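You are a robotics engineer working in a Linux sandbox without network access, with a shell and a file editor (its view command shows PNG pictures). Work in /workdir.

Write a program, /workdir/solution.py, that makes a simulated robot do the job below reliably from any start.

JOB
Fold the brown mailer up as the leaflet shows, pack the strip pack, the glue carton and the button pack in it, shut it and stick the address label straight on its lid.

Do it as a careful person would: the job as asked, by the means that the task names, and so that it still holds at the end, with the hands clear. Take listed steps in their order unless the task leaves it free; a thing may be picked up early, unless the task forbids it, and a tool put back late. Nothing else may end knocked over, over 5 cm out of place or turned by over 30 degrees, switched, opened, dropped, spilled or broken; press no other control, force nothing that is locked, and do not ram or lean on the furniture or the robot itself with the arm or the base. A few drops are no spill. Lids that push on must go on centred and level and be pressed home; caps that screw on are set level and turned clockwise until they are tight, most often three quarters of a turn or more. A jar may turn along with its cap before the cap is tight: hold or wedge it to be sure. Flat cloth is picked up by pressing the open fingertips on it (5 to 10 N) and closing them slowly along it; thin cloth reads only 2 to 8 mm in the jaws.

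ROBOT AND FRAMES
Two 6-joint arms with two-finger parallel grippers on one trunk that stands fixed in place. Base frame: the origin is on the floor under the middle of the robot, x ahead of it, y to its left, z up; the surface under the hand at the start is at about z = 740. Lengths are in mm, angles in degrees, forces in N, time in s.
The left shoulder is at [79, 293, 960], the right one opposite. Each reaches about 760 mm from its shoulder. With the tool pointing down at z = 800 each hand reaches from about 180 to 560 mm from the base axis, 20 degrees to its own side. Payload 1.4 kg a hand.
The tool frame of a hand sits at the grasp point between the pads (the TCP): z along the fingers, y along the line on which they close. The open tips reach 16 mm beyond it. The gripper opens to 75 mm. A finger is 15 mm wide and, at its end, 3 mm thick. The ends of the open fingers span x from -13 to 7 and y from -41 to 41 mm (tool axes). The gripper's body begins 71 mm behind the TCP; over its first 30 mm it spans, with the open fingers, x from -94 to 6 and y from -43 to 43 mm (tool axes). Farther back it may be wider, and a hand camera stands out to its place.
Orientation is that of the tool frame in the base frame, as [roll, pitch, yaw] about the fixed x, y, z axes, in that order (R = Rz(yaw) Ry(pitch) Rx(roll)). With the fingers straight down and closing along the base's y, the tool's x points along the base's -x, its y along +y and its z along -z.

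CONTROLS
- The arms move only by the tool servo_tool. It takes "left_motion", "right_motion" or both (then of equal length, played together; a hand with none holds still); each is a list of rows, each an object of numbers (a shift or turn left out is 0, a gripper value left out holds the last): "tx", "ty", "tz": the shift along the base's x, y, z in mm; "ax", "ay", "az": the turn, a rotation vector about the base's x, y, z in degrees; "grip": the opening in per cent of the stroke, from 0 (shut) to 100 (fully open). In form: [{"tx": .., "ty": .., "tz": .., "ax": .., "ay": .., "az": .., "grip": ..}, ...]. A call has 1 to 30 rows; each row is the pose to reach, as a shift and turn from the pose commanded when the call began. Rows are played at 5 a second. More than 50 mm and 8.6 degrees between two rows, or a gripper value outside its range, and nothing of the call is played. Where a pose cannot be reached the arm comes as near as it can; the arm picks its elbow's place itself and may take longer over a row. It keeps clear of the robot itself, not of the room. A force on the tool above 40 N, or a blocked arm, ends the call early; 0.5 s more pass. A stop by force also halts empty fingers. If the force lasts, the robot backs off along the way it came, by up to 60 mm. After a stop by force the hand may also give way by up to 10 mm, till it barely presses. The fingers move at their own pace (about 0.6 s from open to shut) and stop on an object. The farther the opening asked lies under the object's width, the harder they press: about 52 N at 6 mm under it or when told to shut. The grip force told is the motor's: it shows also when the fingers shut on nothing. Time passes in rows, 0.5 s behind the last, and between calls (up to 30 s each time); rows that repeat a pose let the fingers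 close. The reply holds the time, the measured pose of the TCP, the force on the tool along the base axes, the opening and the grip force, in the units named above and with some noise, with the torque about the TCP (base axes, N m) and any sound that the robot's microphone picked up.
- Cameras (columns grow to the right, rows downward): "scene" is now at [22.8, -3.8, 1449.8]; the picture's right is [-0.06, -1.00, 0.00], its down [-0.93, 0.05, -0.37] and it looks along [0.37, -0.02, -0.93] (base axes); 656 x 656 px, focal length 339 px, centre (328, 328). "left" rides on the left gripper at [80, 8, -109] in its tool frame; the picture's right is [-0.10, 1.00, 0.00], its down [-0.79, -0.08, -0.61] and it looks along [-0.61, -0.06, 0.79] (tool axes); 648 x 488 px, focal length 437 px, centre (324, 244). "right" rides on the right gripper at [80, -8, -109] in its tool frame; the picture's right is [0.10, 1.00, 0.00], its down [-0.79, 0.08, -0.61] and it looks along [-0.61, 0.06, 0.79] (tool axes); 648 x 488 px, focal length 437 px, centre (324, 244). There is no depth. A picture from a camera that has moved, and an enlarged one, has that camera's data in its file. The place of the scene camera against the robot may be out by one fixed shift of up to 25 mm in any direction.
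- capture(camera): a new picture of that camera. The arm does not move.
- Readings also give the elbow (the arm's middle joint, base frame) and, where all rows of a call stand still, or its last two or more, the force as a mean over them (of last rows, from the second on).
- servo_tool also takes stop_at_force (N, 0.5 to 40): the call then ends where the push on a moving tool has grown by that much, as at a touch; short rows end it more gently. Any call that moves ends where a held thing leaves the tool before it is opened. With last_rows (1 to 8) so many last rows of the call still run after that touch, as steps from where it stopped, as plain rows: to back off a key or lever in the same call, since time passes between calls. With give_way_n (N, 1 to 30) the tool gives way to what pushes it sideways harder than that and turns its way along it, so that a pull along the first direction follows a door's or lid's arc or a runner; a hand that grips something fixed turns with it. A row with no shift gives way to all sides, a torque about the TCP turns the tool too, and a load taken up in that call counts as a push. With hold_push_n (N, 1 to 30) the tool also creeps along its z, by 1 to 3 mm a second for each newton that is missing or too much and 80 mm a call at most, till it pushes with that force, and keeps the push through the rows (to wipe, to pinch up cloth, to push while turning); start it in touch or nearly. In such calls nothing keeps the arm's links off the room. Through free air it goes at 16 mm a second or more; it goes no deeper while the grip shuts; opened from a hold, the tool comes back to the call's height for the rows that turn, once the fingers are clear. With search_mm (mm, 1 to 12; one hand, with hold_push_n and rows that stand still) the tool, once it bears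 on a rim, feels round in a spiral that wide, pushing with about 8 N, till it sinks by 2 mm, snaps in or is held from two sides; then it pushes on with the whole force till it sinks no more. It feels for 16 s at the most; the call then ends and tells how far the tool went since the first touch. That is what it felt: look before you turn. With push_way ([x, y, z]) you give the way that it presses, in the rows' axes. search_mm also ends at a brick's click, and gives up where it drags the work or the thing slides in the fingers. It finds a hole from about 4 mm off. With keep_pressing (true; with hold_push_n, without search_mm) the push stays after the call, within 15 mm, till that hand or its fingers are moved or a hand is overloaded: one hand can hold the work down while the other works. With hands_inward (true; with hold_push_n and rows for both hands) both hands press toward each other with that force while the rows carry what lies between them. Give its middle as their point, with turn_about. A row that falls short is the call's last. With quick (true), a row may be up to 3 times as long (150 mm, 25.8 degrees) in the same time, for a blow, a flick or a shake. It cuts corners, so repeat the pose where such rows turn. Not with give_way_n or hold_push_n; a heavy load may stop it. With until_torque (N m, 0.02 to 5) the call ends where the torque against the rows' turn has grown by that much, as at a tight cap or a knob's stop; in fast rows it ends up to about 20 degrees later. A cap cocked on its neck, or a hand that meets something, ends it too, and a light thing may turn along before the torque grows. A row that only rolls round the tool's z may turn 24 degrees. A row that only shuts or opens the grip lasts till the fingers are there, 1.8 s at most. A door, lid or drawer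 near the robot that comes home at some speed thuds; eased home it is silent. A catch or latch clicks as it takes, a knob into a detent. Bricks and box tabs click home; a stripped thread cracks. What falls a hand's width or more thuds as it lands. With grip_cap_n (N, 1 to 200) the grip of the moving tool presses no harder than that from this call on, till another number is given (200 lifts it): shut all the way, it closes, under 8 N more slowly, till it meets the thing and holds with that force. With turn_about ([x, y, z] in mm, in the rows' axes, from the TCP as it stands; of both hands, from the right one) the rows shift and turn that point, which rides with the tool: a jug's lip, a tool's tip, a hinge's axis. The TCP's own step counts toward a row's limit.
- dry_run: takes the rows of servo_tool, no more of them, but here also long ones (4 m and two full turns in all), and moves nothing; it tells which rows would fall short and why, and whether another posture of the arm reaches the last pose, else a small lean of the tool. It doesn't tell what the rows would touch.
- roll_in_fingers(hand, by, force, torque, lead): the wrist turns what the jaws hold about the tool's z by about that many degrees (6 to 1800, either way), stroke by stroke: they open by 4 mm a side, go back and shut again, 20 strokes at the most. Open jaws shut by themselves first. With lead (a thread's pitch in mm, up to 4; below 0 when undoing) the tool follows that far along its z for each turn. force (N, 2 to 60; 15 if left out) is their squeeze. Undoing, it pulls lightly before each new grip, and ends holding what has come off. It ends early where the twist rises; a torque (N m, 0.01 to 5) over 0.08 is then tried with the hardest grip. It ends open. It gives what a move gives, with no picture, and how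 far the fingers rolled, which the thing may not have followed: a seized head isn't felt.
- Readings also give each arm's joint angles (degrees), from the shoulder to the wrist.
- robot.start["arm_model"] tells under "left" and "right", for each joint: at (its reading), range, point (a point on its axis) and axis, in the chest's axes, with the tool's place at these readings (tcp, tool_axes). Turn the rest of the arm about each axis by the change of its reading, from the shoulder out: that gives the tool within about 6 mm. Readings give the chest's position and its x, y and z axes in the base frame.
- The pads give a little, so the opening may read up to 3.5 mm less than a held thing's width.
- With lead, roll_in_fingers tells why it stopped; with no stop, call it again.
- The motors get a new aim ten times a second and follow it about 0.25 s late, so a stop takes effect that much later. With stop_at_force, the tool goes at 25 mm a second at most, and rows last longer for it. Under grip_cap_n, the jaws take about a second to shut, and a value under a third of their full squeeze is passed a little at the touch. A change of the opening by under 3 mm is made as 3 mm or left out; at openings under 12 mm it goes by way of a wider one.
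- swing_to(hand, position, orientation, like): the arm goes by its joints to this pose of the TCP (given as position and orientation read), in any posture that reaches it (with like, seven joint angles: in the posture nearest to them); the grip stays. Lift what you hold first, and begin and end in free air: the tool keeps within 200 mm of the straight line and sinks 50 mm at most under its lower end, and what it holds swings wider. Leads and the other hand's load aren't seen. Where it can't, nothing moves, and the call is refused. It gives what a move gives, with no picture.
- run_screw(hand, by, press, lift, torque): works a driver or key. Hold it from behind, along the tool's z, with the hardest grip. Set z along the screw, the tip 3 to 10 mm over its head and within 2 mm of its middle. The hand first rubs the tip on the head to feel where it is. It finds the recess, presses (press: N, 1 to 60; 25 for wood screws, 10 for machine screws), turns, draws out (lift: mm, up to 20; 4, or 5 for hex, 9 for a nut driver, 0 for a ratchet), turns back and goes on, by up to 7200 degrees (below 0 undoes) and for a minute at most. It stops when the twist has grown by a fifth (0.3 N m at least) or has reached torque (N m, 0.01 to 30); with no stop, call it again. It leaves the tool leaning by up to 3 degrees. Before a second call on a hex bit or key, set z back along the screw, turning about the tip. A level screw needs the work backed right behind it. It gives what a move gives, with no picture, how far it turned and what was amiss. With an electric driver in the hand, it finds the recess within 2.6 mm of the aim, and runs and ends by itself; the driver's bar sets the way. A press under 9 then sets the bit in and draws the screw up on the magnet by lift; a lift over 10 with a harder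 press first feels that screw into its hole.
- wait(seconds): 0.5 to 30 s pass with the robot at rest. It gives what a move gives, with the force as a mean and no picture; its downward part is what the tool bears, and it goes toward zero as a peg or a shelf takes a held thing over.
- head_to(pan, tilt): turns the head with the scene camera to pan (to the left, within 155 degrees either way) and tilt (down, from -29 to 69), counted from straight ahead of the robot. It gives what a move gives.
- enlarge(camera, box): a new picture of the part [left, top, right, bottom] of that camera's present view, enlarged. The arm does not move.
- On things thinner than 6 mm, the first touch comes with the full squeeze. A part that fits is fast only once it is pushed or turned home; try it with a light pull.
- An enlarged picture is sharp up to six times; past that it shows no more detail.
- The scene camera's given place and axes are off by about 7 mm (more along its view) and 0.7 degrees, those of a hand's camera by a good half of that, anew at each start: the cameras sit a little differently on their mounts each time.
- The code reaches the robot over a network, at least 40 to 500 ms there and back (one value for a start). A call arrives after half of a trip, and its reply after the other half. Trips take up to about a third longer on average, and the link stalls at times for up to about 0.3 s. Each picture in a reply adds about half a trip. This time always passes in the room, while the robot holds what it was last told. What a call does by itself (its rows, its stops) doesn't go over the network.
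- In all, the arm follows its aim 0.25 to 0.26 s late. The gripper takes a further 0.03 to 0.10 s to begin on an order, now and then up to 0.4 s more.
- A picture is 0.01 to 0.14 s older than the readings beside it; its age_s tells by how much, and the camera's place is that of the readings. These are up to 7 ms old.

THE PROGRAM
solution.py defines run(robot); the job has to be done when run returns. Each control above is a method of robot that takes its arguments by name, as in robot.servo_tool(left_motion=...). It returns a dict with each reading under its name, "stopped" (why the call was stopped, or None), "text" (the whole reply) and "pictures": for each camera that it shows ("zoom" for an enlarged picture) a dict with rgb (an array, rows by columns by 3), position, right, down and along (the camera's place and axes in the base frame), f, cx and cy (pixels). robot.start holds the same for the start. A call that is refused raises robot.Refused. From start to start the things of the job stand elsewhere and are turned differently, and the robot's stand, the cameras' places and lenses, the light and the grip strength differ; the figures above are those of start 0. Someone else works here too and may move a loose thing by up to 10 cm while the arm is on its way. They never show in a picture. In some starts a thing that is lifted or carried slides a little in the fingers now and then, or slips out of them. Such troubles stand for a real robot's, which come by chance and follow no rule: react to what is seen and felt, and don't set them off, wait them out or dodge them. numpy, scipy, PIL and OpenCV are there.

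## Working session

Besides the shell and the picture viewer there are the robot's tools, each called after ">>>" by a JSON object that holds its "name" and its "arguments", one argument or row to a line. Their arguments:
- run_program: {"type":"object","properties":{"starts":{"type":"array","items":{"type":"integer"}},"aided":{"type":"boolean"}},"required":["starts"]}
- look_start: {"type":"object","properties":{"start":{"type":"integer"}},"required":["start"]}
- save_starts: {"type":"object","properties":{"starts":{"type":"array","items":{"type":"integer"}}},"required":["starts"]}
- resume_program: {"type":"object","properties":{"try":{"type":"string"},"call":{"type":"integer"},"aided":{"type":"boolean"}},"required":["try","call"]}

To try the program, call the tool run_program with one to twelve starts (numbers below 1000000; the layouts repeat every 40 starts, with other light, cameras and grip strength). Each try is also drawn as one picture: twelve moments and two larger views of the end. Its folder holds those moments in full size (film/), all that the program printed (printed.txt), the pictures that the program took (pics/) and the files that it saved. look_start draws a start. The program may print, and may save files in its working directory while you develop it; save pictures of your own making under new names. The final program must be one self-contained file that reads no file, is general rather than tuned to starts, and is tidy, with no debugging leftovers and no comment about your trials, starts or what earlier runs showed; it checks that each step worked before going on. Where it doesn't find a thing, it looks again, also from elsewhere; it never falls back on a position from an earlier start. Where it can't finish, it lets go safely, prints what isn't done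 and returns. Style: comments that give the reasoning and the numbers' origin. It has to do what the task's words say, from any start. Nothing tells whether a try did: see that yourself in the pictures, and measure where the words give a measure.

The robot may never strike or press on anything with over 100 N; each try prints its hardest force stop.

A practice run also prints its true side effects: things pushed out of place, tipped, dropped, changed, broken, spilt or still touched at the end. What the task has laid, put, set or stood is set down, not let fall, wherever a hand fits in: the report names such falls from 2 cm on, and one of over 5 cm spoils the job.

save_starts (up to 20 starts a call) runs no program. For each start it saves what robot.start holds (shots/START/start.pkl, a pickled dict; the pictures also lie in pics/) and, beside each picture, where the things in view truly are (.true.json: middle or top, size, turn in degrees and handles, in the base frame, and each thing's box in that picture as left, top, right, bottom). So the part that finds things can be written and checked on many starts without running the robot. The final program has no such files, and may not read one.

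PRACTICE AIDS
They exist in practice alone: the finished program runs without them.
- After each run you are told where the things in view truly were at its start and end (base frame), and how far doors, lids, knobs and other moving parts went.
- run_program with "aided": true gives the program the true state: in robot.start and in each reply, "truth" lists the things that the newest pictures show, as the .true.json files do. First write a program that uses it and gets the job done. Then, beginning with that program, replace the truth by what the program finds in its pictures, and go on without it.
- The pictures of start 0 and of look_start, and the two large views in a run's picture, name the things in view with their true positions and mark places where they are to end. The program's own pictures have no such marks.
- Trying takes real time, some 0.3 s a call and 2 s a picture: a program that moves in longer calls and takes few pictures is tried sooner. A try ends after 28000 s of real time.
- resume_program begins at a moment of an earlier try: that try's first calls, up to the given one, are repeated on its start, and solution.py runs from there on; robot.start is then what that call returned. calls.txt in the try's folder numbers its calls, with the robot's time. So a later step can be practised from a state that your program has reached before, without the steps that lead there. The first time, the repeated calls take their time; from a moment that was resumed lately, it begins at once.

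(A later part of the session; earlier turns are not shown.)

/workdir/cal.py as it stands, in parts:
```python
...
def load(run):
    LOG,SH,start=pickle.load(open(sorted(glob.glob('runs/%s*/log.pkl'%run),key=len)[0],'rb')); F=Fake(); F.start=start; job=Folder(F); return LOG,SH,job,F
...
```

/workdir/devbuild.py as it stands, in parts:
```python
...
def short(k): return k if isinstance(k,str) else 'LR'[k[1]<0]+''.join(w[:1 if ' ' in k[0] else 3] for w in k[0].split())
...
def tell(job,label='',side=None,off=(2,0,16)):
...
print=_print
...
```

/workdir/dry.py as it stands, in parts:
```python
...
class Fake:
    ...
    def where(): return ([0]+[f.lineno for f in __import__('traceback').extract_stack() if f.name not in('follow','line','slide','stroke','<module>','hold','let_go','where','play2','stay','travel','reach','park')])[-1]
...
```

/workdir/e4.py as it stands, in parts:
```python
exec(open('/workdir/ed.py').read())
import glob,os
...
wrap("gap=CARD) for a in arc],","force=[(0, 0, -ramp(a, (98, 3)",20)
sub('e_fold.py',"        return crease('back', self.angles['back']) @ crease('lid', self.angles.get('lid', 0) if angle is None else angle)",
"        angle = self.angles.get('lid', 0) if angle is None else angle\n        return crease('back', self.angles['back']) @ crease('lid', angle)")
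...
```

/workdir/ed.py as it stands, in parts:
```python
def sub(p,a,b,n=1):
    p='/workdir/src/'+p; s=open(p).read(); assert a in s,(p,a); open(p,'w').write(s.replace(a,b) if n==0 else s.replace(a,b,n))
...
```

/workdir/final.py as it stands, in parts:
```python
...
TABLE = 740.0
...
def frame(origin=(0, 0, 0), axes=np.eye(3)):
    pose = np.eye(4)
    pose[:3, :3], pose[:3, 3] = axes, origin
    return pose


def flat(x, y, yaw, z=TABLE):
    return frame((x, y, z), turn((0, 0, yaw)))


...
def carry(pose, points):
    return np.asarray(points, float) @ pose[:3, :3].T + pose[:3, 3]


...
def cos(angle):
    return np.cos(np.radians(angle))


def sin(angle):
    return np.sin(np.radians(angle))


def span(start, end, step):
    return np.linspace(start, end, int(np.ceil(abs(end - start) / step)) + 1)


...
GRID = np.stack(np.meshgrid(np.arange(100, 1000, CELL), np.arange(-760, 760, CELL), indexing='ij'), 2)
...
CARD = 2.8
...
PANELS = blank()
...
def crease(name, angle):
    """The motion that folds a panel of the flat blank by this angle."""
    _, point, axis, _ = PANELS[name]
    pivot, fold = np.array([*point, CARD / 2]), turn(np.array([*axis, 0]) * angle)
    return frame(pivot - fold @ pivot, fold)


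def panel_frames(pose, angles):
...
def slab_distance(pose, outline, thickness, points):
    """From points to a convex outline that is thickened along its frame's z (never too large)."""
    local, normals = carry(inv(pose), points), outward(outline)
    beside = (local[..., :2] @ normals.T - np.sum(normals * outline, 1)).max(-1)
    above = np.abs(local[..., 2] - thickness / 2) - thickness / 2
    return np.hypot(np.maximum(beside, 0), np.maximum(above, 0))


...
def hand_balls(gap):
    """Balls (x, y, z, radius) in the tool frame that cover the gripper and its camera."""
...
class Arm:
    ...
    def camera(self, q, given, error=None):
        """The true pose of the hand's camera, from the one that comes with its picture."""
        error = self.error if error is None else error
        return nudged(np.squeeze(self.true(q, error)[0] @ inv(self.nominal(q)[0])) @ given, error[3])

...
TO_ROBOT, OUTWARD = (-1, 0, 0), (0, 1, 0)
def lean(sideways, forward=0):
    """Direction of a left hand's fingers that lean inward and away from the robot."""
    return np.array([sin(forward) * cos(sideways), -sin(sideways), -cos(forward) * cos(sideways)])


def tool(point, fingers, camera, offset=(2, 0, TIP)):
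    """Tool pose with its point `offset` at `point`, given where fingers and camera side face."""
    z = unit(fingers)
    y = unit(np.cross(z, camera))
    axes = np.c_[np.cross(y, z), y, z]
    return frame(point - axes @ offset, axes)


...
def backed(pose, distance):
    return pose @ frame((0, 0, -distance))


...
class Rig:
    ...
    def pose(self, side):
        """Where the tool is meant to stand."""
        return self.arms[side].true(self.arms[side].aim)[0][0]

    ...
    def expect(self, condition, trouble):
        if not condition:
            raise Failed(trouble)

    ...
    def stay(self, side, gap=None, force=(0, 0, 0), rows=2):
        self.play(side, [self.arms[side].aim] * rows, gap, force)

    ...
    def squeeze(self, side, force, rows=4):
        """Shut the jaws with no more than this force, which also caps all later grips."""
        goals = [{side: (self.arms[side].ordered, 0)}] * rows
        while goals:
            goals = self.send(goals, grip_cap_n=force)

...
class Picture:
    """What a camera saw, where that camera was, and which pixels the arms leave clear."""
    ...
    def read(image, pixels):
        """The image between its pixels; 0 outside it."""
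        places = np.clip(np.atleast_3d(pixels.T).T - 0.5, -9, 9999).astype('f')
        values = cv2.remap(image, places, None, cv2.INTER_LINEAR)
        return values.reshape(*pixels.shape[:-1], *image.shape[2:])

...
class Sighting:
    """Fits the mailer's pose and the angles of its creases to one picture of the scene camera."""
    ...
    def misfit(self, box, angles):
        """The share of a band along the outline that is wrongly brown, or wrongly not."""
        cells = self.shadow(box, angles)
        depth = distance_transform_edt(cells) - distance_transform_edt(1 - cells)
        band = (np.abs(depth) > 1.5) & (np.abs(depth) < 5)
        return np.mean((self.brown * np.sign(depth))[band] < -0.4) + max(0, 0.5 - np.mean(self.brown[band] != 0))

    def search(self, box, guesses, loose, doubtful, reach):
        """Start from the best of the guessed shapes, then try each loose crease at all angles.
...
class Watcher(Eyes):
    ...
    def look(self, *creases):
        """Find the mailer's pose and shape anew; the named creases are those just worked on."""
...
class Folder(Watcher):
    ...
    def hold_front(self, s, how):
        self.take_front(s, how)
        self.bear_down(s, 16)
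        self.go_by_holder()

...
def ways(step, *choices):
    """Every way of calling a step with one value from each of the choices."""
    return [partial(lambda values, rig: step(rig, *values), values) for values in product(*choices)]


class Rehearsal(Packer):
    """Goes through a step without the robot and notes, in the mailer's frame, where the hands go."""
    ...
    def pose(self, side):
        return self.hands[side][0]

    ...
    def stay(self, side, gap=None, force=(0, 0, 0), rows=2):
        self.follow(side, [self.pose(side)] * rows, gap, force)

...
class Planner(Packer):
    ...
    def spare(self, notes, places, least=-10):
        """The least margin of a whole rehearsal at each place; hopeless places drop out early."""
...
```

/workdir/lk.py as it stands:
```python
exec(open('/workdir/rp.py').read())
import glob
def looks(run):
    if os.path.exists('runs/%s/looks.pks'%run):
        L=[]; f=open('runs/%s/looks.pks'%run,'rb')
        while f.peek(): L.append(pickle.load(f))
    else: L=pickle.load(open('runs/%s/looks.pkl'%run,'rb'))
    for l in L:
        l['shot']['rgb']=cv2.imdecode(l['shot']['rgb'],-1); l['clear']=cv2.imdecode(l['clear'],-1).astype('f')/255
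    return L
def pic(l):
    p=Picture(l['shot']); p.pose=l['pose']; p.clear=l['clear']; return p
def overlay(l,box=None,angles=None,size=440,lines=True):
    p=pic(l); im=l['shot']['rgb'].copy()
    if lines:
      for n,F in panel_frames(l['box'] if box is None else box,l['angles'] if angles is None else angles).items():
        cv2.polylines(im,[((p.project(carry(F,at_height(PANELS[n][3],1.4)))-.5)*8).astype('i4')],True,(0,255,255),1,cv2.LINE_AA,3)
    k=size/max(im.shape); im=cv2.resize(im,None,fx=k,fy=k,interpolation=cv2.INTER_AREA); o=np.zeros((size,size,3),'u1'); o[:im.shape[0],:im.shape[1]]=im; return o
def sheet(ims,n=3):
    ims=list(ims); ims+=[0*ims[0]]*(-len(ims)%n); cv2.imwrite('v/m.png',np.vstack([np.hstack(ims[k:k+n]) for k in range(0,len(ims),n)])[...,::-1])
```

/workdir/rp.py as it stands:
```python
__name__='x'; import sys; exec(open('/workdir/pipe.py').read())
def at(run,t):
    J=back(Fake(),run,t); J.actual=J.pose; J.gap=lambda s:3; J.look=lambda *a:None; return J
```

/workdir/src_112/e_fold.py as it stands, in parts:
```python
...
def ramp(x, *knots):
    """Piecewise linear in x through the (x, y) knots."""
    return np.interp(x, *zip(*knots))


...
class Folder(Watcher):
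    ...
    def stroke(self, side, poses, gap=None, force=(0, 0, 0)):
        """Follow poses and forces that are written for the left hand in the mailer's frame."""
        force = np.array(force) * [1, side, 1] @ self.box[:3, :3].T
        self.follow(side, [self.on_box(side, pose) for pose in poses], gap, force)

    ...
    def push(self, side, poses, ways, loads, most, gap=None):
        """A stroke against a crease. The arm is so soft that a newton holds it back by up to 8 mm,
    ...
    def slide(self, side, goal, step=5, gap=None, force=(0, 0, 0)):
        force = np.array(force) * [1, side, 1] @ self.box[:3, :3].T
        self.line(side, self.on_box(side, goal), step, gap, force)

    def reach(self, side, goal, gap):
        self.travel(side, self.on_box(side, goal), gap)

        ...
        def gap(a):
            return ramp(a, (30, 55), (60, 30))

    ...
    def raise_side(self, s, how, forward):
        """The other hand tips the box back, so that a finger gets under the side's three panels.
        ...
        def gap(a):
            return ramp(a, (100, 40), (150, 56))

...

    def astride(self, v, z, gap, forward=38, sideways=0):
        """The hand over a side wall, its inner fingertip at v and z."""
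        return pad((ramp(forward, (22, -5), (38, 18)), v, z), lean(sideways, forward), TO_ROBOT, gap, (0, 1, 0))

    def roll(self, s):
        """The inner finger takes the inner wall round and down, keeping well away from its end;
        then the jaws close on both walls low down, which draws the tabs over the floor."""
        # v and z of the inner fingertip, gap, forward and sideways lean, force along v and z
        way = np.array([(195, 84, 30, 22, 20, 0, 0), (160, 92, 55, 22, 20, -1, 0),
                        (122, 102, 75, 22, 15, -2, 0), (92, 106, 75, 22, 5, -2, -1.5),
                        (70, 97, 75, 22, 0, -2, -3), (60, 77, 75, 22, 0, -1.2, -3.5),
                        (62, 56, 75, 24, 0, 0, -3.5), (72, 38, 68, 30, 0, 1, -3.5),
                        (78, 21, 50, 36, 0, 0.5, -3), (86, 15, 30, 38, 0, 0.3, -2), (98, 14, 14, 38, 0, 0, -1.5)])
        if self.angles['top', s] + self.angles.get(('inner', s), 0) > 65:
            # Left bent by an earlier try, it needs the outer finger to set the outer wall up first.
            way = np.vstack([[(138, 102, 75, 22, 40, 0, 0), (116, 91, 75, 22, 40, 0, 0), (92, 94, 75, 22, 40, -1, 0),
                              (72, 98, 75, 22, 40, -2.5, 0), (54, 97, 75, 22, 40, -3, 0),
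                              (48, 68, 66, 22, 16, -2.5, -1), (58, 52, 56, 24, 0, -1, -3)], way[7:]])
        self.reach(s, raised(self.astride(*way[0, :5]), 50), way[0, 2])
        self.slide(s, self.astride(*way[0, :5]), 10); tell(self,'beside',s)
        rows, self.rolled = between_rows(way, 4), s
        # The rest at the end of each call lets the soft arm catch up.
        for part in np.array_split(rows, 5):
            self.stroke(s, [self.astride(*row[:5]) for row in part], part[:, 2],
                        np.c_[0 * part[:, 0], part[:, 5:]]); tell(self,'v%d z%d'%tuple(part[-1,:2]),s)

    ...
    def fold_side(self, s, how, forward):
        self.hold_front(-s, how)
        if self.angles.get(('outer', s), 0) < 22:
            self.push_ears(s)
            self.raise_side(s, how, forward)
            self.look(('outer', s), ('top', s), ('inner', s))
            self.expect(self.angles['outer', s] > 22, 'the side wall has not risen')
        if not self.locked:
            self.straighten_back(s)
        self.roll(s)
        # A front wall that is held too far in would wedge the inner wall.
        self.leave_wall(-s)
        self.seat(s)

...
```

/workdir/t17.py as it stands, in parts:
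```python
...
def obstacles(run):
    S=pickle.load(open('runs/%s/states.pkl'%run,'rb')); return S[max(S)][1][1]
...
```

View /workdir/m122.png

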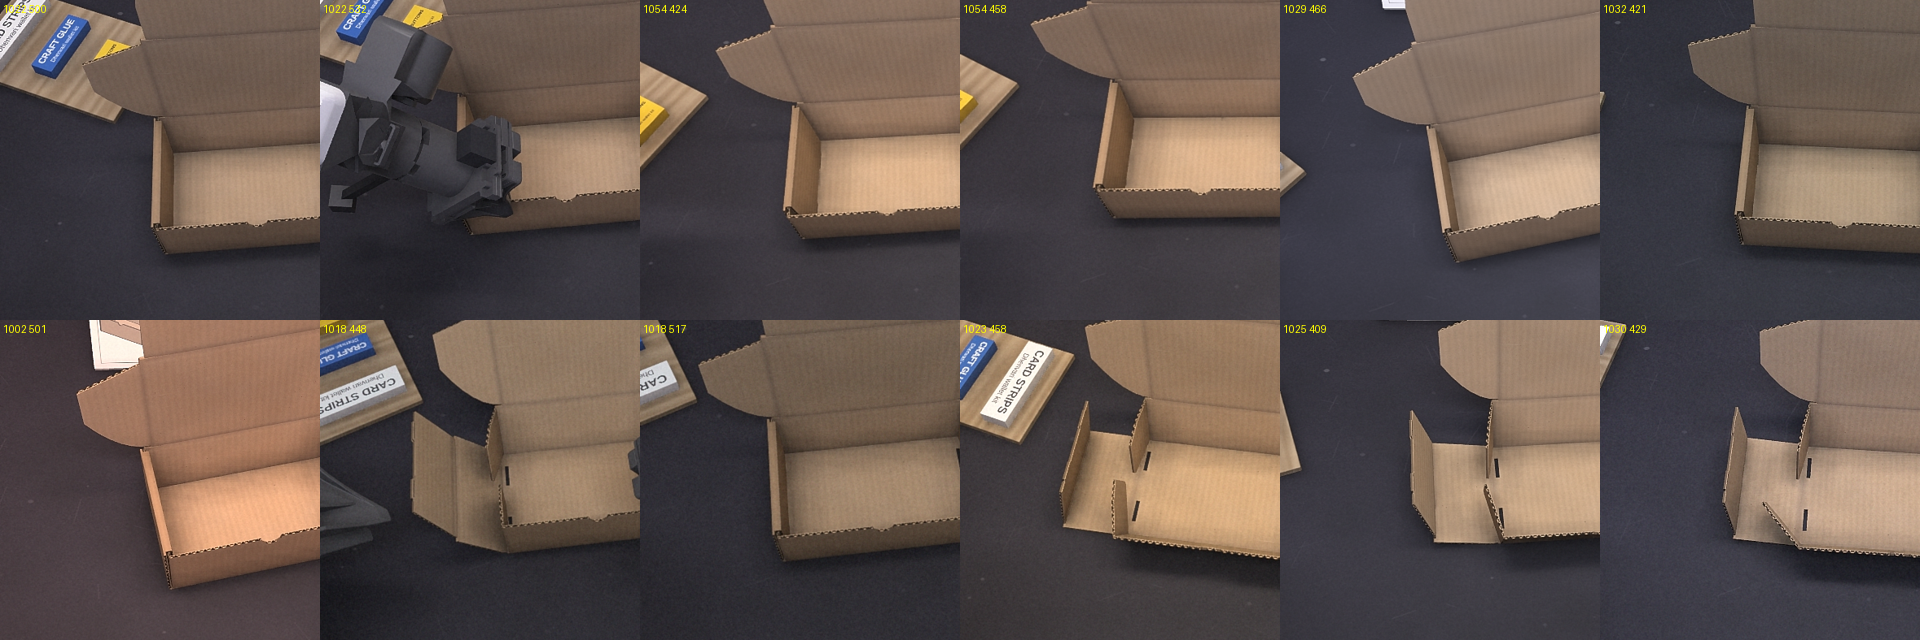

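```bash
cd /workdir; cat src/c_rig.py; cat src/h_plan.py
```

```text
# ---------------------------------------------------------------- moving both arms

TO_ROBOT, OUTWARD = (-1, 0, 0), (0, 1, 0)


def lean(sideways, forward=0):
    """Direction of a left hand's fingers that lean inward and away from the robot."""
    return np.array([sin(forward) * cos(sideways), -sin(sideways), -cos(forward) * cos(sideways)])


def tool(point, fingers, camera, offset=(2, 0, TIP)):
    """Tool pose with its point `offset` at `point`, given where fingers and camera side face."""
    z = unit(fingers)
    y = unit(np.cross(z, camera))
    axes = np.c_[np.cross(y, z), y, z]
    return frame(point - axes @ offset, axes)


def mirrored(side, pose):
    """Poses are written for the left hand; this gives the same for either."""
    flip = np.diag([1, side, 1, 1])
    return flip @ pose @ flip


def raised(pose, height):
    return frame((0, 0, height)) @ pose


def backed(pose, distance):
    return pose @ frame((0, 0, -distance))


def between(ours, theirs):
    """The clearance between two arms' balls; the small ones at the fingertips are left out."""
    (a, ra), (b, rb) = ((centres[:, radii > 8], radii[radii > 8]) for centres, radii in (ours, theirs))
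    squares = np.sum(a * a, 2)[..., None] + np.sum(b * b, 2)[:, None] - 2 * a @ b.transpose(0, 2, 1)
    return ((np.sqrt(np.abs(squares)) - rb).min(2) - ra).min(1)


def from_plate(centres, radii):
    """The plate that carries the arms reaches to x = 160, at z = 840 to 862; the hands must also
    keep 60 mm from the shoulders that stand on it."""
    x, y, z = np.moveaxis(centres, 2, 0)
    plate = np.hypot(np.maximum(x - 160, 0), np.maximum(np.abs(z - 851) - 11, 0)) - radii
    shoulder = norm([x - 60, np.abs(y) - 300, z - 960], axis=0) - 60 - radii
    return np.minimum(plate[:, :-5].min(1), shoulder[:, :-12].min(1))


def from_refusal(centres, radii):
    """The robot itself refuses commands that come near its plate, the camera most of all."""
    return from_plate(centres, radii + 18 * (radii == CAMERA)) - 18


def from_mailer(centres, radii, angles):
    return np.min([(slab_distance(pose, PANELS[name][3], CARD, centres) - radii).min(1)
                   for name, pose in panel_frames(np.eye(4), angles).items()], 0)


class Rig:
    """The two arms, what is known to stand round them, and the ways to move them."""

    rolled = None   # the side wall that was rolled last
    locked = ()     # and those whose tabs have been heard to click home
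    table_edge = 0
    holder = None   # (side, force) of a hand that presses the mailer on the table

    def __init__(self, robot):
        self.robot, self.reading = robot, robot.start
        self.arms = {side: Arm(side, robot.start) for side in (LEFT, RIGHT)}
        self.box = None         # the mailer's pose
        self.angles = {}        # and the angles of its creases
        self.obstacles = {}     # name: (map of the distance from it, height of its top)
        self.scene_error = np.eye(4)
        self.cards = {}         # camera: the card's colour in its pictures
        self.packs = {}         # name: pose

    def pose(self, side):
        """Where the tool is meant to stand."""
        return self.arms[side].true(self.arms[side].aim)[0][0]

    def actual(self, side):
        arm = self.arms[side]
        return arm.true(arm.joints(self.reading))[0][0]

    def trailing(self, side):
        """By how much the fingertips are behind their aim."""
        return ((self.pose(side) - self.actual(side)) @ (0, 0, TIP, 1))[:3]

    def gap(self, side):
        return self.reading[self.arms[side].name + '_finger_gap']

    def expect(self, condition, trouble):
        if not condition:
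            raise Failed(trouble)

    def play(self, sides, postures, gap=None, force=(0, 0, 0)):
        """Take one arm, or a pair, through these postures; gap and force may change by row."""
        if np.isscalar(sides):
            sides, postures = [sides], [postures]
        count = len(postures[0])
        forces = np.broadcast_to(force, (len(sides), count, 3))
        goals = [{side: (self.arms[side].order(q[k], push[k]), width)
                  for side, q, push in zip(sides, postures, forces)}
                 for k, width in enumerate(np.broadcast_to(gap, count))]
        if self.holder and self.holder[0] in sides:
            self.holder = None
        if self.holder:
            # The table's friction alone does not hold the card: the holder pushes back as well.
            side, down = self.holder
            for goal, push in zip(goals, forces[0]):
                goal[side] = (self.arms[side].order(self.arms[side].aim, (*-0.55 * push[:2], -down)), None)
        while goals:
            goals = self.send(goals)

    def send(self, goals, **options):
        """One call of servo_tool toward these goals, {side: (order, gap)}; returns those left."""
        rows, reached, last = [], [], {side: self.arms[side].command for side in goals[0]}
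        for k, goal in enumerate(goals[:30]):
            poses = {side: self.arms[side].pose_for(*order) for side, (order, _) in goal.items()}
            # servo_tool allows 30 rows of 50 mm and 8.6 degrees.
            parts = max(rows_needed(last[side], poses[side], 49, 8.4) for side in goal)
            rows += [{side: (blend(last[side], poses[side], (n + 1) / parts), gap)
                      for side, (_, gap) in goal.items()} for n in range(parts)]
            reached += [k] * (parts - 1) + [k + 1]
            last = poses
        del rows[30:]
        motions = {self.arms[side].name + '_motion': [self.arms[side].row(*row[side]) for row in rows] for side in last}
        try:
            self.reading = self.robot.servo_tool(**motions, **options)
        except self.robot.Refused as refusal:
            # The controller may break a call off on its way, which is like a stop.
            self.reading = {**self.robot.wait(seconds=1), 'stopped': str(refusal)}
        if 'click' in self.reading['text'] and self.rolled not in (None, *self.locked):
            self.locked = (*self.locked, self.rolled)
        # A stop ends the call and relaxes both hands; a row that falls short only ends it.
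        stop = self.reading['stopped'] or ''
        trouble = stop or ''.join(re.findall(r'.*short by.*', self.reading['text']))
        row = min(map(int, [*re.findall(r'row (\d+)', trouble)[:1], len(rows)]))
        for side, (pose, gap) in rows[row - 1].items():
            self.arms[side].command = pose
            self.arms[side].gap = self.arms[side].gap if gap is None else gap
        shortfall = re.search(r'short by ([\d.]+) mm and ([\d.]+)', trouble)
        if not trouble or not stop and max(map(float, shortfall.groups())) < 7:
            for side in last:
                self.arms[side].adrift |= bool(trouble)
            return goals[reached[row - 1]:]
        # Card that slides between the jaws counts as a lost load. After that, or after a push that
        # was too much, both hands are sent on to where they were meant to be.
        harmless = 'left the tool' in stop or any(arm.overdone(trouble) for arm in self.arms.values())
        for side, arm in self.arms.items():
            arm.effort *= 0.85 if arm.overdone(trouble) else 1
            arm.adrift |= bool(stop) or side in last
            if stop:
                arm.command = arm.nominal(arm.joints(self.reading))[0][0]
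            if not harmless:
                arm.relax(self.reading)
        if not harmless:
            self.holder = None
            raise Failed('an arm was stopped on its way')
        holding = {side: (arm.ordered, None) for side, arm in self.arms.items()}
        return [{**holding, **goal} for goal in goals[min(reached[row - 1], len(goals) - 1):]]

    def follow(self, side, poses, gap=None, force=(0, 0, 0)):
        postures, miss = self.arms[side].solve(poses)
        if miss.max() > 12:
            raise Failed(f'the {self.arms[side].name} arm cannot reach its work')
        self.play(side, postures, gap, force)

    def line(self, side, goal, step=15, gap=None, force=(0, 0, 0)):
        """Straight to the goal, step mm a row."""
        start = self.pose(side)
        count = rows_needed(start, goal, step, 6)
        self.follow(side, [blend(start, goal, (k + 1) / count) for k in range(count)], gap, force)

    def stay(self, side, gap=None, force=(0, 0, 0), rows=2):
        self.play(side, [self.arms[side].aim] * rows, gap, force)

    def pause(self, seconds):
        self.reading = self.robot.wait(seconds=seconds)

    def settle(self, side):
        """The joints' friction varies: go on by what the tool still misses. Returns that shift."""
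        miss = self.trailing(side)
        if norm(miss) < 3.5:
            return np.eye(4)
        self.line(side, frame(miss) @ self.pose(side), 6)
        return frame(miss)

    def bear_down(self, side, force):
        self.stay(side, force=(0, 0, -force))
        self.holder = side, force

    def squeeze(self, side, force, rows=4):
        """Shut the jaws with no more than this force, which also caps all later grips."""
        goals = [{side: (self.arms[side].ordered, 0)}] * rows
        while goals:
            goals = self.send(goals, grip_cap_n=force)

    def keep_clear(self, name, cells, top):
        self.obstacles[name] = (CELL * distance_transform_edt(~cells), top)

    def room(self, side, postures, gap):
        """The clearance of an arm in these postures from each thing round it."""
        balls, other = self.arms[side].balls(postures, gap), self.arms[-side]
        gaps = {'arm': between(balls, other.balls(other.aim, other.gap)), **self.surroundings(*balls),
                'table': (balls[0][..., 2] - balls[1]).min(1) - TABLE,
                'refusal': from_refusal(*self.arms[side].balls(postures, gap, as_read=True)) + 15}
        if self.box is not None:
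            gaps['mailer'] = from_mailer(carry(inv(self.box), balls[0]), balls[1], self.angles)
        return gaps

    def surroundings(self, centres, radii):
        gaps = {'plate': from_plate(centres, radii)}
        for name, (distances, top) in self.obstacles.items():
            gaps[name] = (np.hypot(on_map(distances, centres), np.maximum(centres[..., 2] - top, 0))
                          - radii).min(1)
        return gaps

    def parked(self, side):
        """Beside the mailer and high enough to pass over feeder, packs and side walls."""
        return mirrored(side, tool((330, 390, TABLE + 190), (sin(20), 0, -cos(20)), (-1, 0, 0)))

    def travel(self, side, goal, gap, leaving=False):
        """Through free air to the goal, by the route that keeps best clear of everything. A hand
        that is leaving its work may brush past the mailer if there is no other way."""
        arm, best = self.arms[side], (-np.inf, None)
        start, width = self.pose(side), max(gap, arm.gap)
        ways = [(0, 0, 0), (0, 0, 50), (0, 0, 110), (-50, 0, 80), (0, side * 70, 60),
                (-60, side * 110, 110)]
        poses = [frame(way) @ end for end in (start, goal) for way in ways]
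        stops, miss = arm.solve(poses + [self.parked(side)])
        if miss[len(ways)] > 2:
            raise Failed(f'the {arm.name} arm cannot reach its work')
        stops[0] = arm.aim
        routes = [[0, k, *via, k + len(ways), len(ways)] for via in ([], [-1]) for k in range(len(ways))]
        for route in routes:
            path = [arm.aim]
            for q in stops[route[1:]]:
                path += list(np.linspace(path[-1], q, int(np.ceil(np.abs(q - path[-1]).max() / 5)) + 1)[1:])
            clear = np.min(list(self.room(side, path, width).values()), 0)
            # The arm cuts corners, so 30 mm are asked for, but less near the route's ends.
            tips = arm.true(path)[0][:, :3, 3]
            wanted = np.minimum(30, np.minimum(clear[0] + norm(tips - tips[0], axis=1) / 4,
                                               clear[-1] + norm(tips - tips[-1], axis=1) / 4))
            score = (clear - wanted).min() - len(path) / 10
            if score > best[0]:
                best = (score, path, clear)
            if (clear - wanted).min() > -1:
                break
        if best[2].min() < min(0, best[2][0], best[2][-1]) - (20 if leaving else 1):
            raise Failed(f'the {arm.name} arm has no free way')
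        self.play(side, best[1], gap)

    def park(self, *sides):
        for side in sides:
            self.travel(side, self.parked(side), self.arms[side].gap, leaving=True)
            self.anchor(side)

    def anchor(self, side):
        """Rows count from the last command, which the start and any stop leave uncertain by some
        millimetres. swing_to, in free air, sets it anew."""
        arm = self.arms[side]
        if arm.adrift:
            angles = Rotation.from_matrix(arm.command[:3, :3]).as_euler('xyz', degrees=True)
            with suppress(self.robot.Refused):
                self.reading = self.robot.swing_to(hand=arm.name, position=arm.command[:3, 3].tolist(),
                                                   orientation=angles.tolist(), like=np.insert(arm.aim, 2, 0).tolist())
                arm.adrift = False


# ---------------------------------------------------------------- choosing where a step is done

def ways(step, *choices):
    """Every way of calling a step with one value from each of the choices."""
    return [partial(lambda values, rig: step(rig, *values), values) for values in product(*choices)]


class Rehearsal(Packer):
    """Goes through a step without the robot and notes, in the mailer's frame, where the hands go."""

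    def __init__(self, rig, step):
        self.robot, self.reading = None, rig.reading
        self.arms = {side: copy(arm) for side, arm in rig.arms.items()}
        self.box, self.angles = np.eye(4), dict(rig.angles)
        self.locked, self.stuck, self.inside = rig.locked, rig.stuck, rig.inside
        self.hands = {}     # side: (pose, gap, force)
        self.notes = []     # (side, hands, angles)
        step(self)

    def pose(self, side):
        return self.hands[side][0]

    actual = pose

    def follow(self, side, poses, gap=None, force=(0, 0, 0)):
        gaps, forces = np.broadcast_to(gap, len(poses)), np.broadcast_to(force, (len(poses), 3))
        for pose, width, push in zip(poses, gaps, forces):
            self.hands[side] = (pose, self.hands[side][1] if width is None else width, push)
            # Poses near to one that is noted add nothing, unless a stroke ends there.
            near = (15, 4) if pose is poses[-1] else (30, 10)
            if all(rows_needed(pose, hands[side][0], *near) > 1 or norm(push - hands[side][2]) > 6
                   or hands.get(-side) is not self.hands.get(-side) for s, hands, _ in self.notes if s == side):
                self.notes.append((side, dict(self.hands), dict(self.angles)))

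    def travel(self, side, goal, gap):
        self.follow(side, [goal], gap)

    def stay(self, side, gap=None, force=(0, 0, 0), rows=2):
        self.follow(side, [self.pose(side)] * rows, gap, force)

    def park(self, *sides):
        for side in sides:
            self.hands.pop(side, None)

    def skip(self, *_, **__):
        pass

    squeeze = pause = look = expect = pick = take_label = skip

    def gap(self, side):
        return self.hands[side][1] if side in self.hands else 36


class Planner(Packer):

    jammed = False      # whether the last attempt to slide the mailer has failed

    def margins(self, note, places):
        """For each place of the mailer, the millimetres to spare at this moment of a rehearsal."""
        side, hands, angles = note
        margins, true, ordered = {}, {}, {}
        for s, (pose, gap, force) in hands.items():
            arm = self.arms[s]
            q, miss = arm.solve(places @ pose)
            wound = q + arm.wind(q, places[:, :3, :3] @ force)
            true[s], ordered[s] = arm.balls(q, gap), arm.balls(wound, gap, as_read=True)
            if s == side:
                beyond = np.minimum(wound - arm.limits[0], arm.limits[1] - wound).min(1)
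                margins['joints'] = np.minimum(arm.slack(q, miss), 3 * beyond + 12)
        centres, radii = true[side]
        margins.update({name: gap - 10 for name, gap in self.surroundings(centres, radii).items()})
        wrist = (centres[:, -12:] - places[:, None, :3, 3]) @ places[:, :3, :3]
        margins['wrist'] = from_mailer(wrist, radii[-12:], angles)
        margins['refusal'] = from_refusal(*ordered[side])
        if len(hands) == 2:
            margins['arm'] = between(*true.values()) - 10
            margins['commanded arm'] = between(*ordered.values()) - 28
        return margins

    def spare(self, notes, places, least=-10):
        """The least margin of a whole rehearsal at each place; hopeless places drop out early."""
        spare = np.full(len(places), np.inf)
        for k in np.random.default_rng(0).permutation(len(notes)):
            alive = np.flatnonzero(spare > least)
            if len(alive):
                worst = np.min(list(self.margins(notes[k], places[alive]).values()), 0)
                spare[alive] = np.minimum(spare[alive], worst)
        return spare

    def clearance(self, places):
        """Of the mailer in these places from the things round it."""
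        angles = self.angles if self.angles.get('back', 0) > 29 else {}
        points = np.vstack([carry(pose, at_height(along_edges(PANELS[name][3], 20)[0], 0))
                            for name, pose in panel_frames(np.eye(4), angles).items()])
        points = points @ places[:, :3, :3].transpose(0, 2, 1) + places[:, None, :3, 3]
        return np.min([np.hypot(on_map(distances, points), np.maximum(points[..., 2] - top, 0)).min(1)
                       for distances, top in self.obstacles.values()], 0)

    def leeway(self, places, clearance):
        """The mailer drifts in some steps, so it needs room round it; and what is pressed on must
        lie on the table, with a fingertip's room before the flat front wall."""
        front = (-154 if self.angles.get('front', 0) < 9 else -90, 0, 0, 1)
        return np.minimum(clearance - 18, (places @ front)[:, 0] - self.table_edge + 10)

    def leeway_here(self):
        return self.leeway(self.box[None], self.clearance(self.box[None]))[0]

    def within_reach(self):
        """A grid of places round the mailer's, their clearance, and in how many steps over the grid
        the mailer can be slid there without touching anything."""
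        x, y = self.box[:2, 3]
        turns = np.arange(-130, 131, 4) - 2
        turns = turns[(np.abs(yaw_of(self.box) + turns) < 36) | (turns * (yaw_of(self.box) + turns) <= 0)]
        xs, ys = (np.arange(-n, n + 1) * step for n, step in ((15, 10), (22, 15)))
        xs, ys = xs[np.abs(x + xs - 385) < 105], ys[np.abs(y + ys) < 270]
        xs, ys = np.union1d(xs, 0), np.union1d(ys, 0)
        places = np.array([[[flat(0, 0, yaw_of(self.box) + a)]] for a in turns]) + np.array(
            [[frame((x + dx, y + dy, 0)) - np.eye(4) for dy in ys] for dx in xs])
        clear = np.array([self.clearance(layer.reshape(-1, 4, 4)) for layer in places]).reshape(places.shape[:3])
        reached = (turns == 0)[:, None, None] & (xs == 0)[:, None] & (ys == 0)
        free = clear >= min(10, clear[reached][0])
        steps = np.where(reached, 0, np.inf)
        for count in range(1, 60):
            reached = binary_dilation(reached, np.ones((3, 3, 3))) & free
            steps[reached & np.isinf(steps)] = count
        return places, clear, steps

    def choose(self, ways):
        """The way of doing a step and the mailer's place for it: (way, places to pass through)."""
        rehearsals = [Rehearsal(self, way).notes for way in ways]
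        here = [self.spare(notes, self.box[None], -np.inf)[0] for notes in rehearsals]
        # To stay where it is, it may have less to spare; all the more so if it would not slide.
        staying = max(here) + 16 if self.jammed else min(max(here), self.leeway_here()) + 8
        best, self.jammed = (staying, ways[np.argmax(here)], None), False; self.why=(int(best[0]-8),)
        if best[0] < 11:
            places, clear, steps = self.within_reach()
            sparse = np.zeros(steps.shape, bool)
            sparse[::2, ::2, ::2] = True
            cells = np.argwhere(sparse & np.isfinite(steps) & (np.abs(places[..., 1, 0]) < sin(34)))
            index = tuple(cells.T)
            # Short ways are better, and so is the middle, where most steps can be done.
            cost = (0.2 * steps[index] + norm(places[index][:, :2, 3] - (400, 0), axis=1) / 40
                    + 10 * np.abs(places[index][:, 1, 0]))
            for way, notes in zip(ways, rehearsals):
                spare = np.minimum(self.spare(notes, places[index], max(best[0], -10)),
                                   self.leeway(places[index], clear[index]))
                score = np.minimum(spare, 18 + spare / 10) - cost + cost.min()
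                if score.max() > best[0]:
                    best = (score.max(), way, cells[score.argmax()]); self.why=(int(max(here)),int(spare[score.argmax()]))
        route = []
        cell = best[2]
        while cell is not None and steps[tuple(cell)] > 0:
            route.insert(0, places[tuple(cell)])
            near = np.argwhere(steps == steps[tuple(cell)] - 1)
            near = near[np.abs(near - cell).max(1) == 1]
            cell = near[np.argmax(np.minimum(clear[tuple(near.T)], 30) - norm(near - np.argwhere(steps == 0), axis=1))]
        return best[1], route

    def bring(self, ways):
        """Choose the way of doing a step, and slide the mailer to where that can be done."""
        way, route = self.choose(ways)
        if any(len(arm.load) for arm in self.arms.values()):
            return way
        notes = Rehearsal(self, way).notes
        enough, arrived = self.spare(notes, route[-1][None], -np.inf)[0] - 6 if route else None, 0
        for _ in range(8 if route else 0):
            # Straight legs of 110 mm and 30 degrees at most, as far along the route as is free.
            least = min(10, *self.clearance(np.array([self.box, *route]))) - 3
            for k, goal in enumerate(route[1:]):
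                leg = np.array([blend(self.box, goal, share) for share in np.linspace(0, 1, 8)])
                if rows_needed(self.box, goal, 110, 30) > 1 or self.clearance(leg).min() < least:
                    route = route[k:]
                    break
            else:
                route = route[-1:]
            self.jammed = True
            self.shift(route[0]) or self.drag(route[0])
            self.jammed = False
            self.park(*SIDES)
            self.look(); print('   leg',np.r_[route[0][:2,3],yaw_of(route[0])],np.r_[self.box[:2,3],yaw_of(self.box)])
            spare = min(self.spare(notes, self.box[None], -np.inf)[0], self.leeway_here() + 6)
            # The nearer the place is, the less is asked of it: short slides hardly move the card.
            arrived += len(route) == 1
            if spare > min(enough, 14 - 5 * arrived) or len(route) == 1 and rows_needed(self.box, route[0], 7, 2) == 1:
                break
        return way

    def shift(self, goal):
        """Slide the mailer by one of its walls, if one stands and a hand can reach it."""
        free = [s for s in self.locked if self.angles.get(('wing', s), 0) < 20]
        grips = (ways(Folder.take_front, SIDES, [*FRONT_GRIPS, (30, 0)])
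                 + ways(Folder.take_wall, free, [(22, -5), (35, -15)]))
        if self.angles.get('front', 0) < 55 or self.angles.get('lid', 0) > 30:
            return False
        spare = [self.spare(Rehearsal(self, grip).notes, np.array([self.box, goal]), -np.inf).min() for grip in grips]
        if max(spare) < -3:
            return False
        take = grips[np.argmax(spare)]
        take(self)
        side = take.args[0][0]; print('   shift',take.args[0],int(max(spare)))
        grip, self.box = inv(self.box) @ self.pose(side), goal
        self.line(side, goal @ grip, 12)
        self.settle(side)
        self.leave_wall(side)
        return True

    def drag(self, goal, press=10):
        """Slide the mailer under the fingertips of both hands, on the spots that suit best."""
        # The card follows the fingers only after some 8 mm, and then by nine tenths of their way.
        far = norm((goal - self.box)[:2, 3]) + 2.2 * abs(yaw_of(inv(self.box) @ goal))
        shares = span(0, 1.1 + 8 / (far + 2), 8 / (far + 2))
        self.angles['tilt'] = 0
        way = [blend(self.box, goal, share) for share in shares]
        shut = self.angles.get('lid', 0) > 84
        level = [(pose, PANELS[name][3]) for name, pose in panel_frames(np.eye(4), self.angles).items()
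                 if abs(pose[2, 2]) > cos(6)]

        def on_card(place, point):
            around = carry(inv(place), point) + at_height(rectangle(24, 24), 0)
            return np.min([slab_distance(*panel, CARD, around) for panel in level], 0).max() < 5

        def fingertip(side, place, spot):
            point = carry(place, spot[:3]) * (1, side, 1)
            return mirrored(side, tool(point, lean(spot[3], ramp(point[0], (380, 10), (620, 40))), (-0.3, 1, 0)))

        # u, v, height and the hand's sideways lean
        spots = (product((-30, 30), (62, 82), [LID_TOP], (8, 23, 38)) if shut else
                 product((-100, -30, 0, 105, 205), (60, 150, 220), [CARD], [5]))
        spots = [np.multiply(spot, (1, s, 1, 1)) for spot in spots for s in SIDES]
        spots = np.array([spot for spot in spots
                          if on_card(self.box, carry(self.box, spot[:3])) and on_card(goal, carry(way[-1], spot[:3]))
                          and min(carry(place, spot[:3])[0] for place in (self.box, goal)) > self.table_edge + 15])
        self.expect(len(spots), 'the mailer has no level part to slide it by')
        worth, balls = {}, {}
        for side, arm in self.arms.items():
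            worth[side] = np.full(len(spots), 25.0)
            for place, fingers in ((self.box, self.box), (goal, way[-1])):
                poses = np.array([fingertip(side, fingers, spot) for spot in spots])
                notes = [(side, {side: (inv(place) @ pose, 0, np.array([0, 0, -press]))}, self.angles)
                         for pose in poses]
                centres, radii = balls[side, place is goal] = arm.balls(arm.solve(poses)[0], 0)
                # All of the hand but its fingertips must be clear of the mailer as well.
                clear = from_mailer(carry(inv(place), centres[:, radii > 5]), radii[radii > 5], self.angles) - 3
                spare = [self.spare([note], place[None], -np.inf)[0] for note in notes]
                worth[side] = np.min([worth[side], spare, clear], 0)
        pairs = np.array(list(product(range(len(spots)), repeat=2)))
        apart = np.min([between(*((balls[side, end][0][picks], balls[side, end][1])
                                  for side, picks in zip(SIDES, pairs.T))) for end in (False, True)], 0)
        # Spots far apart steer the turn best.
        score = (np.min([worth[LEFT][pairs[:, 0]], worth[RIGHT][pairs[:, 1]], apart - 45], 0)
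                 + np.minimum(norm(spots[pairs[:, 0], :2] - spots[pairs[:, 1], :2], axis=1), 300) / 30)
        self.expect(score.max() > 0, 'the hands cannot reach the mailer to slide it')
        paths = [[fingertip(side, place, spot) for place in way]
                 for side, spot in zip(SIDES, spots[pairs[score.argmax()]])]; print('   spots',spots[pairs[score.argmax()]].ravel(),int(score.max()))
        for side, path in zip(SIDES, paths):
            self.travel(side, raised(path[0], 45), 0)
            self.line(side, path[0], 8)
            self.stay(side, force=(0, 0, -press))
        # The table's friction is about 0.45. A hand that lags presses harder and would soon jam.
        postures = np.array([self.arms[side].solve(path[1:])[0] for side, path in zip(SIDES, paths)])
        headings, pulls = np.array([unit((path[-1] - path[0])[:3, 3]) for path in paths]), np.full(2, 0.45 * press)
        for part in chunks(len(way) - 1, 4):
            self.play(SIDES, postures[:, part], force=(pulls[:, None] * headings - (0, 0, press))[:, None])
            for k, (side, heading) in enumerate(zip(SIDES, headings)):
                lag = self.trailing(side) @ heading
                pulls[k] = np.clip(pulls[k] + 0.8 * lag / self.arms[side].give(heading), 2, 0.8 * press); tell(self,'pull %.1f lag %.0f'%(pulls[k],lag))
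        self.box = goal
        self.play(SIDES, [self.arms[side].solve([raised(path[-1], z) for z in (0, 10, 20, 35)])[0]
                          for side, path in zip(SIDES, paths)])
```

```bash
cd /workdir; cp -r src src_120; cat > e6.py <<'E'
exec(open('/workdir/ed.py').read())
sub('e_fold.py','''        """The inner finger takes the inner wall round and down, keeping well away from its end;
        then the jaws close on both walls low down, which draws the tabs over the floor."""''',
'''        """The inner finger takes the inner wall round and down, keeping well away from its end;
        then the jaws close on both walls low down, which draws the tabs over the floor. Meanwhile the
        hand leans, so that the outer finger passes under the ridge and props the outer wall: coming
        from above, it could land on a wall that lags and press it flat."""''')
sub('e_fold.py','''(160, 92, 55, 22, 20, -1, 0),
                        (122, 102, 75, 22, 15, -2, 0), (92, 106, 75, 22, 5, -2, -1.5),
                        (70, 97, 75, 22, 0, -2, -3), (60, 77, 75, 22, 0, -1.2, -3.5),
                        (62, 56, 75, 24, 0, 0, -3.5), (72, 38, 68, 30, 0, 1, -3.5),''',
'''(160, 92, 55, 22, 28, -1, 0),
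                        (122, 102, 75, 22, 36, -2, 0), (92, 104, 75, 22, 40, -2, -1.5),
                        (70, 97, 68, 22, 38, -2, -3), (60, 77, 68, 22, 20, -1.2, -3.5),
                        (62, 56, 68, 24, 4, 0, -3.5), (72, 38, 68, 30, 0, 1, -3.5),''')
sub('e_fold.py','''    def astride(self,''','''    def lift_side(self, s):
        """A roll that has gone wrong may leave the outer wall flat, and the inner one standing up from
        it. That one is pinched, and draws the outer wall up."""
        first = self.angles['outer', s]
        standing = first + self.ridge_angle(s)

        def at(a):
            steep = ramp(a, (first, standing), (50, 98))
            ridge = carry(crease(('outer', LEFT), a), (-5, 184, 0))
            return tool(ridge + 36 * np.array([0, cos(steep), sin(steep)]), lean(90 - steep, 22), TO_ROBOT)

        self.reach(s, backed(at(first), 62), 44)
        self.slide(s, at(first), 10)
        self.squeeze(s, 200); tell(self,'gripped %.1f'%self.gap(s),s)
        self.expect(self.gap(s) > 1, 'the inner wall is not between the fingers')
        arc = np.r_[span(first, 92, 5), [92] * 3]
        self.push(s, [at(a) for a in arc], [(0, -sin(a), cos(a)) for a in arc], 2, 4.5)
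        self.stroke(s, [at(a) for a in span(86, 42, 6)]); tell(self,'eased',s)
        self.stay(s, gap=44, rows=3)
        self.slide(s, backed(at(42), 62), 14)
        # From here the hand does not hide the wall from the scene camera.
        self.slide(s, frame((0, 70, 0)) @ backed(at(42), 62), 14); tell(self,'off',s)
        self.angles.update({('outer', s): 38, ('top', s): 50, ('inner', s): 0})

    def ridge_angle(self, s):
        """By how much the inner wall is bent against the outer."""
        return self.angles.get(('top', s), 0) + self.angles.get(('inner', s), 0)

    def astride(self,''')
sub('e_fold.py',"if self.angles['top', s] + self.angles.get(('inner', s), 0) > 65:","if self.ridge_angle(s) > 65:")
sub('e_fold.py','''            self.raise_side(s, how, forward)
            self.look(''','''            if self.ridge_angle(s) > 45:
                self.lift_side(s)
            else:
                self.raise_side(s, how, forward)
            self.look(''')
E
python3 e6.py; ls runs/*/states.pkl | tail -14; cat pipe.py | head -20; grep -n "def lean_on_wall" src/e_fold.py; cat dev/f1.py dev/f2.py 2>/dev/null | head -30
```

```text
runs/110_start57/states.pkl
runs/110_start71/states.pkl
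runs/111_start45/states.pkl
runs/111_start57/states.pkl
runs/113_start1014/states.pkl
runs/113_start14/states.pkl
runs/114_start1014/states.pkl
runs/115_start26/states.pkl
runs/115_start28/states.pkl
runs/116_start26/states.pkl
runs/116_start28/states.pkl
runs/117_start28/states.pkl
runs/118_start26/states.pkl
runs/119_start28/states.pkl
__name__='x'; exec(open('/workdir/plan.py').read())
W=pickle.load(open('worlds.pkl','rb'))
def world(k,cls=None):
    w=W[k]; J=(cls or Planner)(Fake()); J.box=w['box']; J.board=w["board"]; J.label=w["label"]; J.packs={n:pickle.load(open("packs.pkl","rb"))[k][n.split()[0]] for n in PACKS}
    J.keep_clear('board',footprint(w['board'],BOARD),766); J.keep_clear('feeder',footprint(w['label']@frame((33,0,0)),FEEDER)|footprint(w['label'],LABEL),815)
    J.keep_clear('leaflet',(GRID[...,0]>w['foot'])&(abs(GRID[...,1]-w['ly'][1]+205)<205)|(GRID[...,0]>900),1140); return J
if sys.argv[0]=='pipe.py':
  for k in map(int,sys.argv[2:]):
    J=world(k); out=[]; t=time.time()
    for name,step,*ch in PLAN[slice(*map(int,sys.argv[1].split(':')))] :
        L=ways(step,*ch); way,route=J.choose(L); v=list(product(*ch))[L.index(way)]
        if route: J.box=route[-1]
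        out.append('%s%s %s%s'%(name[:7],'LR'[v[0]<0],J.why[-1],'@%d,%d,%d'%(*J.box[:2,3],yaw_of(J.box)) if route else ''))
        R=Rehearsal(J,way)
        if J.why[-1]<0: out[-1]+=str({k:v for k,v in why(J,R.notes,J.box).items() if v<0})
        J.angles=R.angles
    print(k,'%.0fs'%(time.time()-t),' | '.join(out),flush=True)
492:    def lean_on_wall(self, s, forward):
def trial(robot):
    job=Job(robot); job.start(); job.fold(); job.pack(); job.close(); job.stick_label(); told(job,'address label'); print('ALL DONE')
TRIES=4
Eyes.look=aided_look
def trial(robot):
    job=back(robot,'071_start36'); s=1; radius=FLOOR_U+139; gap=60
    job.hold(-s,108,35,lean(30,10),(-0.3,1,0),20); tell(job,'hold',-s)
    first=True
    for tilt,P,down,step in [(8,9,2,1.2),(8,9,5,1.2),(14,9,5,1.2),(20,9,5,1.2),(14,6,4,1.2),(14,12,5,1.2),(14,9,5,3),(3,9,5,1.2)]:
        def at(a,out=0,up=0):
            return pad((FLOOR_U-radius*cos(a)-out,55,radius*sin(a)+up),lean(.5*a,tilt-.6*a),OUTWARD,gap,(1,0,0))
        if first: job.reach(s,at(0,10,25),gap)
        else: job.slide(s,at(0,14,20),8)
        first=False
        job.slide(s,at(0,8),6); job.stay(s,force=(0,0,-down),rows=2)
        def rep():
            M,ang,d=truth_state(job.reading['truth']); p=carry(inv(job.box)@job.actual(s),(2,gap/2,16)); q=carry(inv(job.box)@job.actual(s),(2,-gap/2,16)); p=min(p,q,key=lambda v:v[0])
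            return '[u%.1f z%.1f edge%.1f]'%(p[0],p[2],radius*sin(ang.get('back',0)))
        out=rep()
        job.stroke(s,[at(0,0,-1)]*3,force=[(P*k/3,-.3*P*k/3,-down) for k in(1,2,3)]); out+=rep()
        F=lambda a:P*np.array([cos(a),-.3,-sin(a)])+min(a/8,1.5)*np.array([sin(a),0,cos(a)])
        arc=span(0,10,step)[1:]; job.stroke(s,[at(a) for a in arc],force=[F(a) for a in arc]); out+=rep()
        job.stay(s,force=F(10),rows=5); out+=rep()
        job.slide(s,at(6,20,6),8)
        print(tilt,P,down,step,out,np.round(truth_state(job.reading['truth'])[1].get('back'),1)); tell(job,'',s)
    print(TELL[-1])
```

```bash
cd /workdir; cat > t50.py <<'E'
exec(open('/workdir/lk.py').read())
import json,time
from PIL import Image
run='113_start1014'
T=open('runs/%s/tell.txt'%run).read().split('\n')
old={}; exec(''.join(open(f).read() for f in sorted(glob.glob('src_120/[a-e]_*.py'))),old)
for l in T:
    if 'Rolling' in l and l.startswith('=='):
        t=float(l.split()[1]); s=1 if '(1,' in l else -1; print(l)
        J=at(run,t)
        for nm,roll in (('old',old['Folder'].roll),('new',Folder.roll)):
            Rehearsal.roll=roll
            w=ways(Folder.fold_side,[s],[(55,42)],(8,))[0]
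            R=Rehearsal(J,w); r2=Rehearsal(J,lambda r:(r.angles.update({('outer',s):36,('top',s):35,'front':88,'back':88}),r.hold_front(-s,(55,42)),r.roll(s)))
            lidgap=[]
            for side,hands,ang in r2.notes:
                if side==s:
                    hb=hand_balls(hands[s][1]); c=carry(hands[s][0],hb[:,:3])[None]
                    lidgap.append(min((slab_distance(p,PANELS[n][3],CARD,c)-hb[:,3]).min() for n,p in panel_frames(np.eye(4),{**ang,'back':90}).items() if n in('lid','back','front','tuck',('wing',s))))
            pl=np.array([frame((dx,dy,0))@J.box for dx,dy in((0,0),(20,0),(-20,0),(0,30),(0,-30))])
            print(nm,J.spare(R.notes,pl,-np.inf).round(),J.spare(r2.notes,pl,-np.inf).round(),np.round(lidgap))
        J.angles.update({('outer',s):5,('top',s):33,('inner',s):38})
        R=Rehearsal(J,w); print('lift',J.spare(R.notes,pl,-np.inf).round(),why(J,R.notes,J.box))
        if s==1: J0=at(run,t)
for st,n,box in ((1023,458,None),(1025,409,None),(1030,429,None)):
    shot=json.load(open(f'runs/120_start{st}/pics/{n}_zoom.json')); shot['rgb']=np.array(Image.open(f'runs/120_start{st}/pics/{n}_zoom.png').convert('RGB'))
    p=Picture(shot); h,w=p.rgb.shape[:2]; m=p.brown>0.7*np.percentile(p.brown,98); card=np.median(p.rgb[m],0)
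    ys,xs=np.nonzero(m[int(h*.6):]); px=np.array([xs.mean(),ys.mean()+int(h*.6)]); ray=p.pose[:3,:3]@np.r_[(px-p.centre)/p.focal,1]; c=p.pose[:3,3]+ray*(TABLE-p.pose[2,3])/ray[2]
    ang={**J0.angles,'tilt':0,('outer',1):90,('top',1):81,('inner',1):99,'back':88,'front':75}; seen={**ang,('outer',1):34,('top',1):16,('inner',1):18}
    ob={k:(v[0]*0+(500 if k=='board' else 0)+(np.where(GRID[...,0]>640,0,500)),v[1]) for k,v in J0.obstacles.items()}
    S=Sighting(p,card,ob,[]); b=flat(c[0],c[1]+20,0)
    fit=S.search(b,[ang,seen],[('outer',1),('top',1),'front'],[],50)
    print(st,S.misfit(*fit),{short(k):round(a) for k,a in fit[1].items() if abs(a)>3})
E
timeout 100 python3 t50.py
```

```text
Traceback (most recent call last):
  File "/workdir/t50.py", line 1, in <module>
    exec(open('/workdir/lk.py').read())
    ~~~~^^^^^^^^^^^^^^^^^^^^^^^^^^^^^^^
  File "<string>", line 1, in <module>
  File "<string>", line 1, in <module>
  File "<string>", line 1, in <module>
  [Previous line repeated 1 more time]
  File "<string>", line 49, in <module>
NameError: name 'short' is not defined
```

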